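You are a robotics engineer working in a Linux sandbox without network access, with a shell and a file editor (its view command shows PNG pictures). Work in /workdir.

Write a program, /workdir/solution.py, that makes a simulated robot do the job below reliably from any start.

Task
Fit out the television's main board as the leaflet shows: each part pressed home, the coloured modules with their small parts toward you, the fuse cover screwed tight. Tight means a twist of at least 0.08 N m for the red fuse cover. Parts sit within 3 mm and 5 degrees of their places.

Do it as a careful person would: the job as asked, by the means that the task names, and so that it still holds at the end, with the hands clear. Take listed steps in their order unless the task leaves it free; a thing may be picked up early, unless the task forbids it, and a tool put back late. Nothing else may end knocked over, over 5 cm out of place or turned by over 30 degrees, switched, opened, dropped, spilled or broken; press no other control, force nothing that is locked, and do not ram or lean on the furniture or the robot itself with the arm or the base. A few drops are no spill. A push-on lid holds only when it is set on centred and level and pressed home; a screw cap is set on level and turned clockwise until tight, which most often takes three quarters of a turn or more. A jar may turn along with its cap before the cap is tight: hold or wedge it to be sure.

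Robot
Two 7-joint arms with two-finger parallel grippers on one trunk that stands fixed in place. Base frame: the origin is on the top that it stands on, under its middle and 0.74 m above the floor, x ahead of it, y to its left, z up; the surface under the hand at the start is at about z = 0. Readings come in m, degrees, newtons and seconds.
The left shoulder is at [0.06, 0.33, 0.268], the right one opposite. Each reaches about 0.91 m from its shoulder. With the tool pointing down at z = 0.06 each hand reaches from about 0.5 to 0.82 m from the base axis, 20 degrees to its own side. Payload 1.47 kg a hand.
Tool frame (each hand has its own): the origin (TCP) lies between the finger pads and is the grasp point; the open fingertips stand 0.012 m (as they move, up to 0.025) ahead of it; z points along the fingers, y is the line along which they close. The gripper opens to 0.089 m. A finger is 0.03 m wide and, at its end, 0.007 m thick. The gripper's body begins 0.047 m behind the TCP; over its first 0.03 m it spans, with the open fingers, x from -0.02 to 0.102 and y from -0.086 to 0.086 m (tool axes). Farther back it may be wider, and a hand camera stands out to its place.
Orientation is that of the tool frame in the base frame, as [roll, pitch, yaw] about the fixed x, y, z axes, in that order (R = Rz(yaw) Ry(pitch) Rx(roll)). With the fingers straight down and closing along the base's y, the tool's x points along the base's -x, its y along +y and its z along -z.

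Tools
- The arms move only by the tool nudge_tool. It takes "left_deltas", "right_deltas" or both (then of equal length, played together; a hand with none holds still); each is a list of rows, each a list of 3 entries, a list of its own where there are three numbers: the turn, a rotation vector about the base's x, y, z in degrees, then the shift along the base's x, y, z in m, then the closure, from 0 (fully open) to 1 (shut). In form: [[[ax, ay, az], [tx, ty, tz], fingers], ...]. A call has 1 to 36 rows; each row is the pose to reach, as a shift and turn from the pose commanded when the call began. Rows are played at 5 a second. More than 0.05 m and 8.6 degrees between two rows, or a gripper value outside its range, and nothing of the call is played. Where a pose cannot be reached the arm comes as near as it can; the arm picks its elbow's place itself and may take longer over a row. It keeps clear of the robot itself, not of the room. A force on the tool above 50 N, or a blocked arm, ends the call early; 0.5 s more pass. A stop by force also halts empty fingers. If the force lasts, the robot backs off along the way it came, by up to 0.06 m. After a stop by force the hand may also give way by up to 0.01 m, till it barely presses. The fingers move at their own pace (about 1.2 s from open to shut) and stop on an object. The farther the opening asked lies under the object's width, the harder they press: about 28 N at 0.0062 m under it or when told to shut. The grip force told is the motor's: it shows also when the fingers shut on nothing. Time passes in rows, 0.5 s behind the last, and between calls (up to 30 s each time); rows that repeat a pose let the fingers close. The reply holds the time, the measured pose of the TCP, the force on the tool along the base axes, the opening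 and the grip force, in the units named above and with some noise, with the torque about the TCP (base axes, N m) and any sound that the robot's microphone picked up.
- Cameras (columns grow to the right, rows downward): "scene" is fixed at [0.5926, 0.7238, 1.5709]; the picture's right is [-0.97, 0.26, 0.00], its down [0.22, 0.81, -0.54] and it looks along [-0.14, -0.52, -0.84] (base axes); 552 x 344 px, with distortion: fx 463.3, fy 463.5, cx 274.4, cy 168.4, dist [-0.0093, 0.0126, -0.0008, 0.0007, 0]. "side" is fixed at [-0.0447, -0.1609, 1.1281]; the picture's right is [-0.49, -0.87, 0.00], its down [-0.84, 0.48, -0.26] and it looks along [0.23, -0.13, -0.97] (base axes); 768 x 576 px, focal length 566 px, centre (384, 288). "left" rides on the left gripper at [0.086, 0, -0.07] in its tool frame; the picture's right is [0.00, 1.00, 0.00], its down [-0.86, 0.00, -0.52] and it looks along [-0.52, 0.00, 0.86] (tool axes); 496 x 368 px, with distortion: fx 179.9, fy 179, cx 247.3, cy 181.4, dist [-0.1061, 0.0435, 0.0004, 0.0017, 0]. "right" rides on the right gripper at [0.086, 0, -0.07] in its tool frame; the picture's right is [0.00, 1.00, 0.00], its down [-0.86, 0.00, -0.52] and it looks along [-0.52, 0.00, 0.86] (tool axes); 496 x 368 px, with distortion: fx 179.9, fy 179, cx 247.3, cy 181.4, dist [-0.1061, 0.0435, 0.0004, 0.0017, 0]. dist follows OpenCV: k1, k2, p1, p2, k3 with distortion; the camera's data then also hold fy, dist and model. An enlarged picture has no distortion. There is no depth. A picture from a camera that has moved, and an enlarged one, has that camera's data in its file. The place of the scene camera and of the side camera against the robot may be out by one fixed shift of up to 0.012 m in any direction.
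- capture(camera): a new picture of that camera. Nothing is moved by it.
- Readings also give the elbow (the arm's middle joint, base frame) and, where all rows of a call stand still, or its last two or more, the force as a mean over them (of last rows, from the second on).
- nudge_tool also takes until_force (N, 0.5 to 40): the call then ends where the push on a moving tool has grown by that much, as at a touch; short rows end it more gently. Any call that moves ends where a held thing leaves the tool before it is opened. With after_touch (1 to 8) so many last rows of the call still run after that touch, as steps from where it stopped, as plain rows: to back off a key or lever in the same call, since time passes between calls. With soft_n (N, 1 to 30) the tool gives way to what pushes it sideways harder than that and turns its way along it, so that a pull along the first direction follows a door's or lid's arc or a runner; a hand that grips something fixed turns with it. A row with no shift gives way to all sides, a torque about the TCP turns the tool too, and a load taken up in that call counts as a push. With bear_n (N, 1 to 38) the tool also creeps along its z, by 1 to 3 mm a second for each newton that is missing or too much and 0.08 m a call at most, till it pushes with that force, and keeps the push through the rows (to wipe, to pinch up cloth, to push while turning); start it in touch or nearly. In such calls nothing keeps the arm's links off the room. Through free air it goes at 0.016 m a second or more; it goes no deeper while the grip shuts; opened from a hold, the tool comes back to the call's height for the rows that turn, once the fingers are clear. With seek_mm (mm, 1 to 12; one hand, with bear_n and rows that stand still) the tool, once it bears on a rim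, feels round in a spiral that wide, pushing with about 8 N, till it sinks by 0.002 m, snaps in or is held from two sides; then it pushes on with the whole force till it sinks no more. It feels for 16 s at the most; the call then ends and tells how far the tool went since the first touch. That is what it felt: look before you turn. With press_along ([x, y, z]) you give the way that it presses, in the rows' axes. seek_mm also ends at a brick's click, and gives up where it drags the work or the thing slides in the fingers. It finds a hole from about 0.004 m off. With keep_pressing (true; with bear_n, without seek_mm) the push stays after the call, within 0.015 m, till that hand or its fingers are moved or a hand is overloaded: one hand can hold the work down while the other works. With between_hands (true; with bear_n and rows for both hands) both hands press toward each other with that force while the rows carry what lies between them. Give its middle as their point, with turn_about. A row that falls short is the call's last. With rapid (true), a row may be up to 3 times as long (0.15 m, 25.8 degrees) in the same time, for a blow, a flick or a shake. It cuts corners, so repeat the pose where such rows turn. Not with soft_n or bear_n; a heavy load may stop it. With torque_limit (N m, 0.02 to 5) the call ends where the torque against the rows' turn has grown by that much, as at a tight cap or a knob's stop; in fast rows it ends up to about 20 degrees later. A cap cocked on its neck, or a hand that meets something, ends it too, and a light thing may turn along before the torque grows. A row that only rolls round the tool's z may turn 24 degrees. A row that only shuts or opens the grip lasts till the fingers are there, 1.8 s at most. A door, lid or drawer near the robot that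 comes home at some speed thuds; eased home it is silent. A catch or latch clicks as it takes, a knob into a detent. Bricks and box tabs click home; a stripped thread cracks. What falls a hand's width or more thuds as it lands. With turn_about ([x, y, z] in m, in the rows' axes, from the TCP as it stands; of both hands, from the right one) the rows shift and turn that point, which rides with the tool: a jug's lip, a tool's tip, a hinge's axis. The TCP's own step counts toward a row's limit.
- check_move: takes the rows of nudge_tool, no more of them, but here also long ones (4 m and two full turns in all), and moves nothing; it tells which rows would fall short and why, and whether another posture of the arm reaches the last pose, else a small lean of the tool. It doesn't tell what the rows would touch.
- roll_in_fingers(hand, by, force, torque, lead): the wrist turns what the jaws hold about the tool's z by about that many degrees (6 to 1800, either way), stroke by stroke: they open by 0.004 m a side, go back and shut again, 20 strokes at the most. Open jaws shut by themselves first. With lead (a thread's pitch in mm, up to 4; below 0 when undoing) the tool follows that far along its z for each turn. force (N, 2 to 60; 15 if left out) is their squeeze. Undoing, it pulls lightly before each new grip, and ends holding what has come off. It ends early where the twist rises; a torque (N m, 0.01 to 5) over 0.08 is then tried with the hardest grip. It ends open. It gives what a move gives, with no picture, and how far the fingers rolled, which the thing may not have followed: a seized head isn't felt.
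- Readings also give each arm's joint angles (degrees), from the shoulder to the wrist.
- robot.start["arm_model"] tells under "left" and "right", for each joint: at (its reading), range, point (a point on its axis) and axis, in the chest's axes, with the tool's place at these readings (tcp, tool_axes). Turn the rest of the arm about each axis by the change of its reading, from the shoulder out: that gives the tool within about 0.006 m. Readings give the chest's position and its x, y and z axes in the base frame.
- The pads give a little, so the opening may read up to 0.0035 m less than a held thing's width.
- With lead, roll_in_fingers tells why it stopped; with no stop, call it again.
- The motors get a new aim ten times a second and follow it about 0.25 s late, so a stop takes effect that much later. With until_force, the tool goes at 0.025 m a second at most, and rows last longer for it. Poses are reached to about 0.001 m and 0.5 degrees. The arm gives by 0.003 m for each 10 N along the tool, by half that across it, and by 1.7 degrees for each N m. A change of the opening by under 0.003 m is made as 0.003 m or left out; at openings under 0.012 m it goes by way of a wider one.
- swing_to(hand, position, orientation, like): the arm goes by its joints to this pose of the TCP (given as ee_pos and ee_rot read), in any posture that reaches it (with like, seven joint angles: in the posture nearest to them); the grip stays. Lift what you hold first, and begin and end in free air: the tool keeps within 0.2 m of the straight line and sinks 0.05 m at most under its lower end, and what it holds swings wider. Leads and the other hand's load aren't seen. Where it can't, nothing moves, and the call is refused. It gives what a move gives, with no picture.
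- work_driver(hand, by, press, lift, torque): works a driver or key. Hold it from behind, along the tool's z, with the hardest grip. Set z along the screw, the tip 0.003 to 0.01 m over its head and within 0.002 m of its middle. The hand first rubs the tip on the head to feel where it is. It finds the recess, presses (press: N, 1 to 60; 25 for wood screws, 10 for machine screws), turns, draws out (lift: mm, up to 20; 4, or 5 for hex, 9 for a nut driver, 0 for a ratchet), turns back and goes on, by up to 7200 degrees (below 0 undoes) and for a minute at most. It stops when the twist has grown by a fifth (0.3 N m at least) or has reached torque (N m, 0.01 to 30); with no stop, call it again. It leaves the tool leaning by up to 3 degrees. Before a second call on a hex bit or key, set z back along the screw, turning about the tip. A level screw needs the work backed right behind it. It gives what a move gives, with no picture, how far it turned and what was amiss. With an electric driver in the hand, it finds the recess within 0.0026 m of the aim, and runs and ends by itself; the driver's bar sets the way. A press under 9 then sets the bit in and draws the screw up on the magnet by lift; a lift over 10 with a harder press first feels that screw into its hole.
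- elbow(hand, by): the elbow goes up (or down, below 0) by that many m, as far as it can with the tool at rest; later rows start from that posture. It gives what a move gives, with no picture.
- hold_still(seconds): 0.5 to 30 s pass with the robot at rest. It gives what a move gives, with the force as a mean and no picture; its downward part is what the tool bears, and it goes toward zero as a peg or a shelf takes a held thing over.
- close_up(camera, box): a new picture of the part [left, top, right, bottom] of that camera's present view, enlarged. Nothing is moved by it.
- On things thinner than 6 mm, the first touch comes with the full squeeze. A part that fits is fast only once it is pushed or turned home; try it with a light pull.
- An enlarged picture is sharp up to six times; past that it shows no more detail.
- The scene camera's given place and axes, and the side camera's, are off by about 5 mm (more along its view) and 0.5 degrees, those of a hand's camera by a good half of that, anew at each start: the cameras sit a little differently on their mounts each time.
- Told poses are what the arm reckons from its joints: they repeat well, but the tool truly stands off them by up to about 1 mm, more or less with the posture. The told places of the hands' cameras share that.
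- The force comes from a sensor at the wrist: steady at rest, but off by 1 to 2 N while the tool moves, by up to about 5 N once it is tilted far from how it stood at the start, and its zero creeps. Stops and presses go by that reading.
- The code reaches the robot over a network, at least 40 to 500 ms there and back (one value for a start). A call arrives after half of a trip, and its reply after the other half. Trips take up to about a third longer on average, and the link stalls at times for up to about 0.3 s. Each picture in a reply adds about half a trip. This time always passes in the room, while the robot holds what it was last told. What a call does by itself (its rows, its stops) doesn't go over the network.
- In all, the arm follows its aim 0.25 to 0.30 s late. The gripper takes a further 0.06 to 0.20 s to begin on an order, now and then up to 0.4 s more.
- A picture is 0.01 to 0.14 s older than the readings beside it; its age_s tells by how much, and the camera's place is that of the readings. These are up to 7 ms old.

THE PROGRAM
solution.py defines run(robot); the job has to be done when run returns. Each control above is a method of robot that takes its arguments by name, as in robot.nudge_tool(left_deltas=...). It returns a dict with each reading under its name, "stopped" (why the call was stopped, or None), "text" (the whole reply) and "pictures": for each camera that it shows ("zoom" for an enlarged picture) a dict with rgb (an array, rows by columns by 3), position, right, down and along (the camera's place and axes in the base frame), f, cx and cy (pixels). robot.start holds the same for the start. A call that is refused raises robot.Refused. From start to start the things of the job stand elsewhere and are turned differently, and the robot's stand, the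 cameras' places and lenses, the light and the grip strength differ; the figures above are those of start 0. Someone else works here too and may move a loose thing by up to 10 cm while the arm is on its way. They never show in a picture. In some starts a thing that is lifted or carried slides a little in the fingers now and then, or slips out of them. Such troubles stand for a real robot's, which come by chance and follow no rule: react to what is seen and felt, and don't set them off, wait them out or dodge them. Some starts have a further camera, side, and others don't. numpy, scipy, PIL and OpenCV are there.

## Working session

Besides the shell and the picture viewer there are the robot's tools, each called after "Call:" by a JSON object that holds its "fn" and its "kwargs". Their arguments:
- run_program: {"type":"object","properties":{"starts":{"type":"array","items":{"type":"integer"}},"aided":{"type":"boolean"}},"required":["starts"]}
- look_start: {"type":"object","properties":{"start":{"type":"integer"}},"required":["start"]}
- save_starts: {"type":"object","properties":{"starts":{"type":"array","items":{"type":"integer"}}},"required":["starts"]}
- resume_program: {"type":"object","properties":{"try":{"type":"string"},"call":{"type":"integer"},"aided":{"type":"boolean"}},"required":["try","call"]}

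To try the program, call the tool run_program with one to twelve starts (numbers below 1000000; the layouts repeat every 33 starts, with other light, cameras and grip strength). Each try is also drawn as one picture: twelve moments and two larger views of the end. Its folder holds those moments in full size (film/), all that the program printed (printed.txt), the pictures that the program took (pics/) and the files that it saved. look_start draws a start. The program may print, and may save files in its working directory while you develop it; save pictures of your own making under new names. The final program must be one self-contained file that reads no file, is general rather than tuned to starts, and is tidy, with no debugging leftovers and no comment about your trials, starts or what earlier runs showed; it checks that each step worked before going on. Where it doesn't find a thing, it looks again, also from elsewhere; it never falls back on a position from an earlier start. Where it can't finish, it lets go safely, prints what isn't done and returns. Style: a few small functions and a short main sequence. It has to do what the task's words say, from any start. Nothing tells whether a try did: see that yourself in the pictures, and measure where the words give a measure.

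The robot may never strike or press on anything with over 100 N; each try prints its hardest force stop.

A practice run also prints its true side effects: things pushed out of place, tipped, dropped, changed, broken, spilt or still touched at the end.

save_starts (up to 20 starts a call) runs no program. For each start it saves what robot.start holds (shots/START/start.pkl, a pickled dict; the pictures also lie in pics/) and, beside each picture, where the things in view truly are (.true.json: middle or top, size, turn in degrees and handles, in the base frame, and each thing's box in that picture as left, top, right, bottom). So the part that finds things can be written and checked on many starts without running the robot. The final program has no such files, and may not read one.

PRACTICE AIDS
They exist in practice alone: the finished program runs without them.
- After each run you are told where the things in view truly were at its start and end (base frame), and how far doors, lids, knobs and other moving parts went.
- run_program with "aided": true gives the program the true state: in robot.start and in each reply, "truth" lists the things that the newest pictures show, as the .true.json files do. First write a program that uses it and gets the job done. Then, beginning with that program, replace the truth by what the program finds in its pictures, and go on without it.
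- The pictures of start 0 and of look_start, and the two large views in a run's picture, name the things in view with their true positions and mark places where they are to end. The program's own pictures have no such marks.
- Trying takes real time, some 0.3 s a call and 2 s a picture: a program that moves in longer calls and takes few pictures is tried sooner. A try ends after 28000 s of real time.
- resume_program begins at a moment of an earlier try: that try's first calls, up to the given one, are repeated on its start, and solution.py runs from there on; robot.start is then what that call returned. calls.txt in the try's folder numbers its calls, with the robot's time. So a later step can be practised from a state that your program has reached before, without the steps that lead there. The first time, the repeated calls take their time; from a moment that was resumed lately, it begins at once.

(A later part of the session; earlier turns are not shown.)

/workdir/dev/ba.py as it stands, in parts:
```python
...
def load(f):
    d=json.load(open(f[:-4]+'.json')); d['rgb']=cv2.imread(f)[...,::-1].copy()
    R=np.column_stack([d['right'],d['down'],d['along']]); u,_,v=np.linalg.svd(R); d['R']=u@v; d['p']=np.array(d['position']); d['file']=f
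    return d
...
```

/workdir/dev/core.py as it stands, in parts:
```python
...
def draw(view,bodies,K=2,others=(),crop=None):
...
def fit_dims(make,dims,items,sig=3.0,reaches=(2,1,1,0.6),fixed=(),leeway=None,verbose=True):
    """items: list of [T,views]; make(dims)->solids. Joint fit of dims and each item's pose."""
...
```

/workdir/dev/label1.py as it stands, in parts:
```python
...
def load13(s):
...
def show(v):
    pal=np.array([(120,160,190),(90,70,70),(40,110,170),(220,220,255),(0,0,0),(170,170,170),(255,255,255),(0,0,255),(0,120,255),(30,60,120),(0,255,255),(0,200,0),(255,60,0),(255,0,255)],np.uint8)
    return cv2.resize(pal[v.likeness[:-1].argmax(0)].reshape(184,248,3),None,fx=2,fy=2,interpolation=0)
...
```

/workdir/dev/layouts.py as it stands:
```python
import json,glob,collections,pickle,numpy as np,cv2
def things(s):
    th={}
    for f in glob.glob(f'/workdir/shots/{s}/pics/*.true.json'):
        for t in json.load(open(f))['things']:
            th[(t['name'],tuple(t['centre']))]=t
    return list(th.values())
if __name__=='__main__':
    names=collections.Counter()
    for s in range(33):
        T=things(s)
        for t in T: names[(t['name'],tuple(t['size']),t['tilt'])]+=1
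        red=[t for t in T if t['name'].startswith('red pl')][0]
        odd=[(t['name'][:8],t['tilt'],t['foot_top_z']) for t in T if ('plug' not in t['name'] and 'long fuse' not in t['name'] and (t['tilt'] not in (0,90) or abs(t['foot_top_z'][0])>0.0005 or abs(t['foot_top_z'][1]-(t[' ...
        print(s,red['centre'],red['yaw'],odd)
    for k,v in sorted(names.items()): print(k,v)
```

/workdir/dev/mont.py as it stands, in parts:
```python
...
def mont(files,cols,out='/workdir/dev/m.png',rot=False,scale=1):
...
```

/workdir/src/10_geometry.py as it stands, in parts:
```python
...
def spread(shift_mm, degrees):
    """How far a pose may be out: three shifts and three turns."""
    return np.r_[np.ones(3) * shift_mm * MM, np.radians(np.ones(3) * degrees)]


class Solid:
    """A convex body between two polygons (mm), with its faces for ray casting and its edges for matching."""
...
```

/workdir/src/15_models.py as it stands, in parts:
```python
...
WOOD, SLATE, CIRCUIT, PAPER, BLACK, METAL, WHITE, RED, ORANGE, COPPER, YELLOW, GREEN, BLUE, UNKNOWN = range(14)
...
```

View /workdir/dev/m.png

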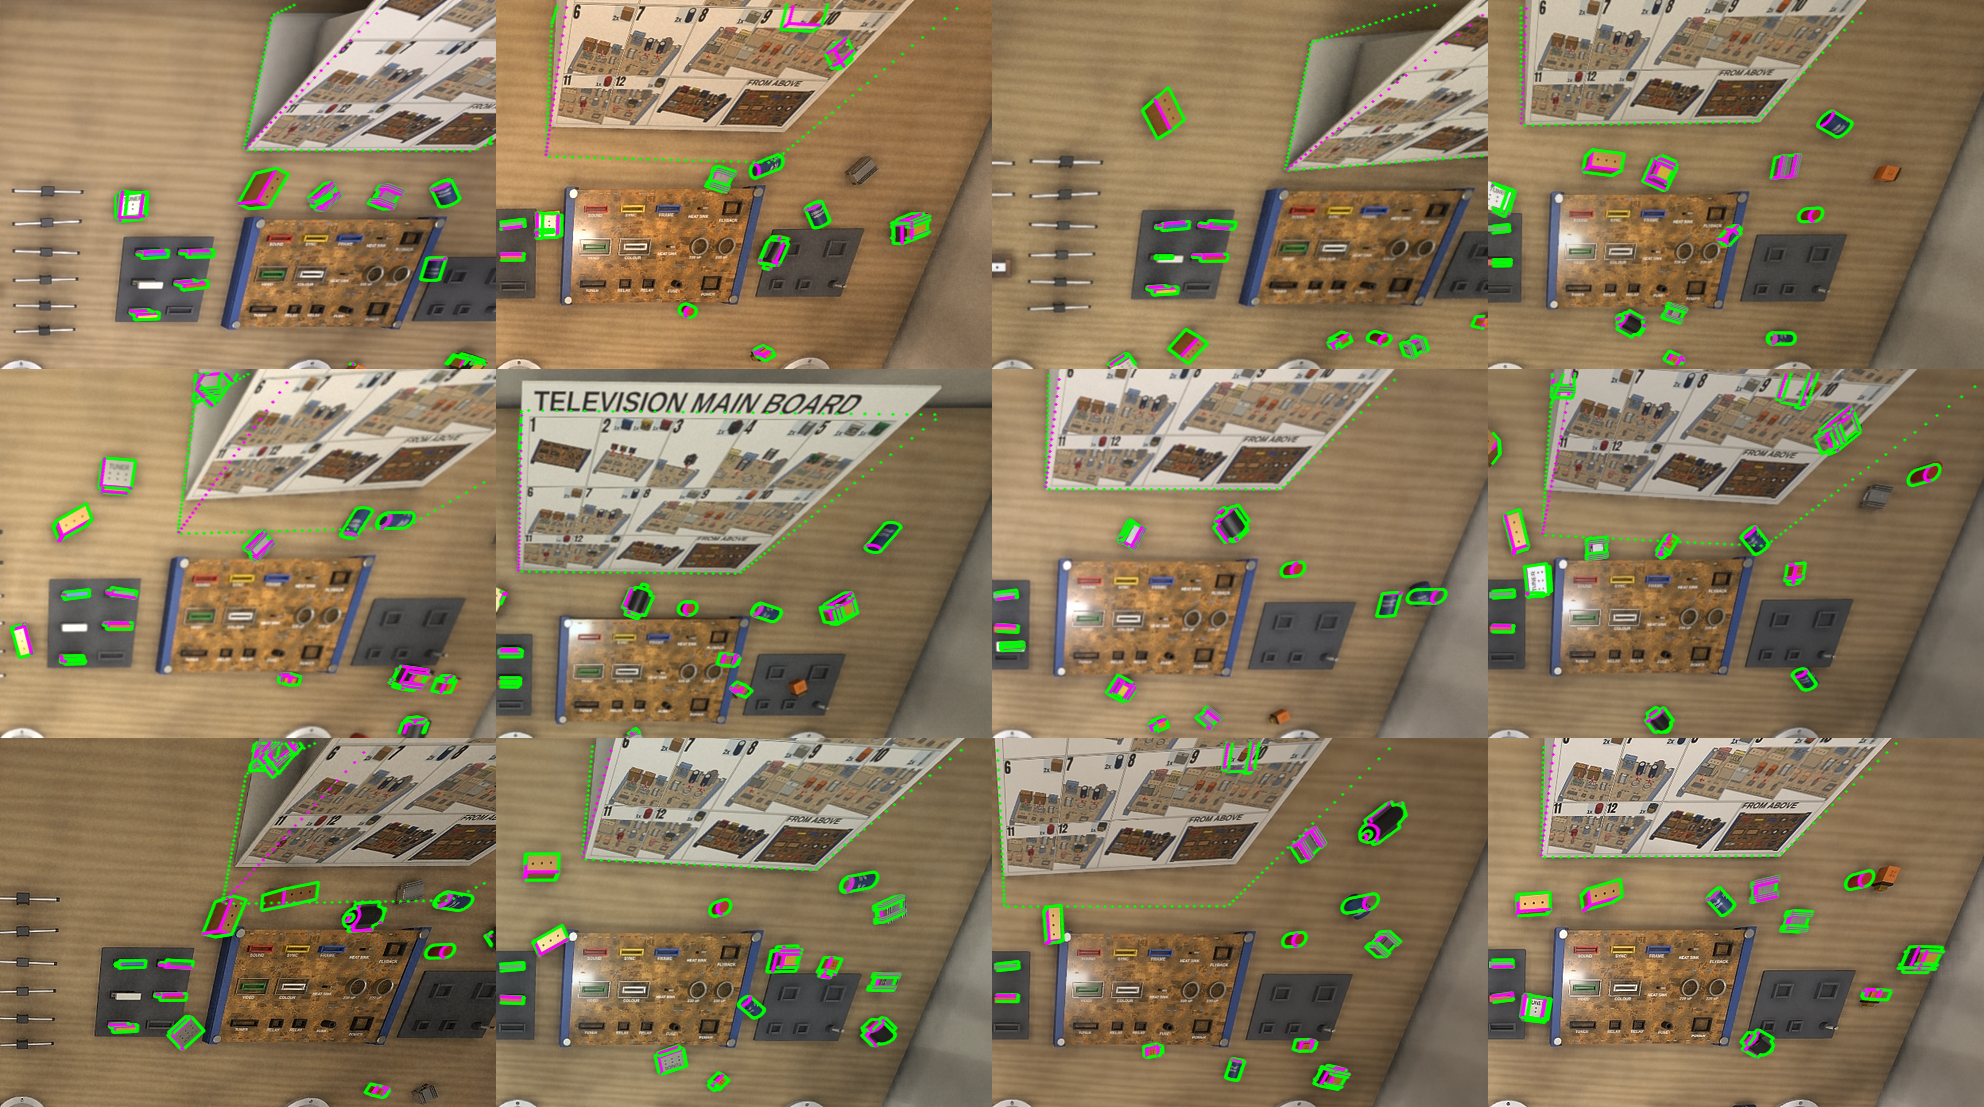

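```bash
cd /workdir && cat > dev/fit_leaf.py <<'E'
from label1 import *
found=pickle.load(open('dev/found13.pkl','rb'))
def mk(d): return [Solid(PAPER,*([(0,y,d['z0']),(d['back'],y,0),(d['tx'],y,d['tz'])] for y in (d['w']/2,-d['w']/2)))]
ims=[]
for s in (0,3,6,9,24,27):
    B,V,T=load13(s); vs=[v for v in V if v.tag!='board']
    it=[[found[s][0],vs]]; d=fit_dims(mk,dict(z0=0,back=190,tx=118,tz=285,w=424),it,sig=20,reaches=(20,16,8,4,3),leeway=spread([10,10,.01],[.01,.01,3]),fixed=('z0',))
    if s in (0,9): ims+=[draw(v,[(mk(d),it[0][0])],K=1) for v in vs[:4:2]]
B,V,T=load13(27)
for v in [v for v in V if v.tag=='survey'][2::5]: ims+=[v.rgb[...,::-1].astype(np.uint8),show(v)]
B,V,T=load13(6)
for v in [v for v in V if v.tag=='survey'][0::5]: ims+=[v.rgb[...,::-1].astype(np.uint8),show(v)]
mont(ims,4,scale=.9)
E
export OMP_NUM_THREADS=1 OPENBLAS_NUM_THREADS=1; python3 dev/fit_leaf.py
```

```text
support 0.77 back=190.38? tx=148.82? tz=264.71? w=422.16?
support 0.69 back=187.39? tx=137.29? tz=238.53? w=422.89?
support 0.77 back=190.40? tx=141.57? tz=273.16? w=418.33
support 0.63 back=191.55? tx=132.86? tz=244.51? w=418.37
support 0.72 back=192.48? tx=142.41? tz=274.19? w=417.97?
support 0.71 back=194.34? tx=147.62? tz=268.00? w=420.66
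```

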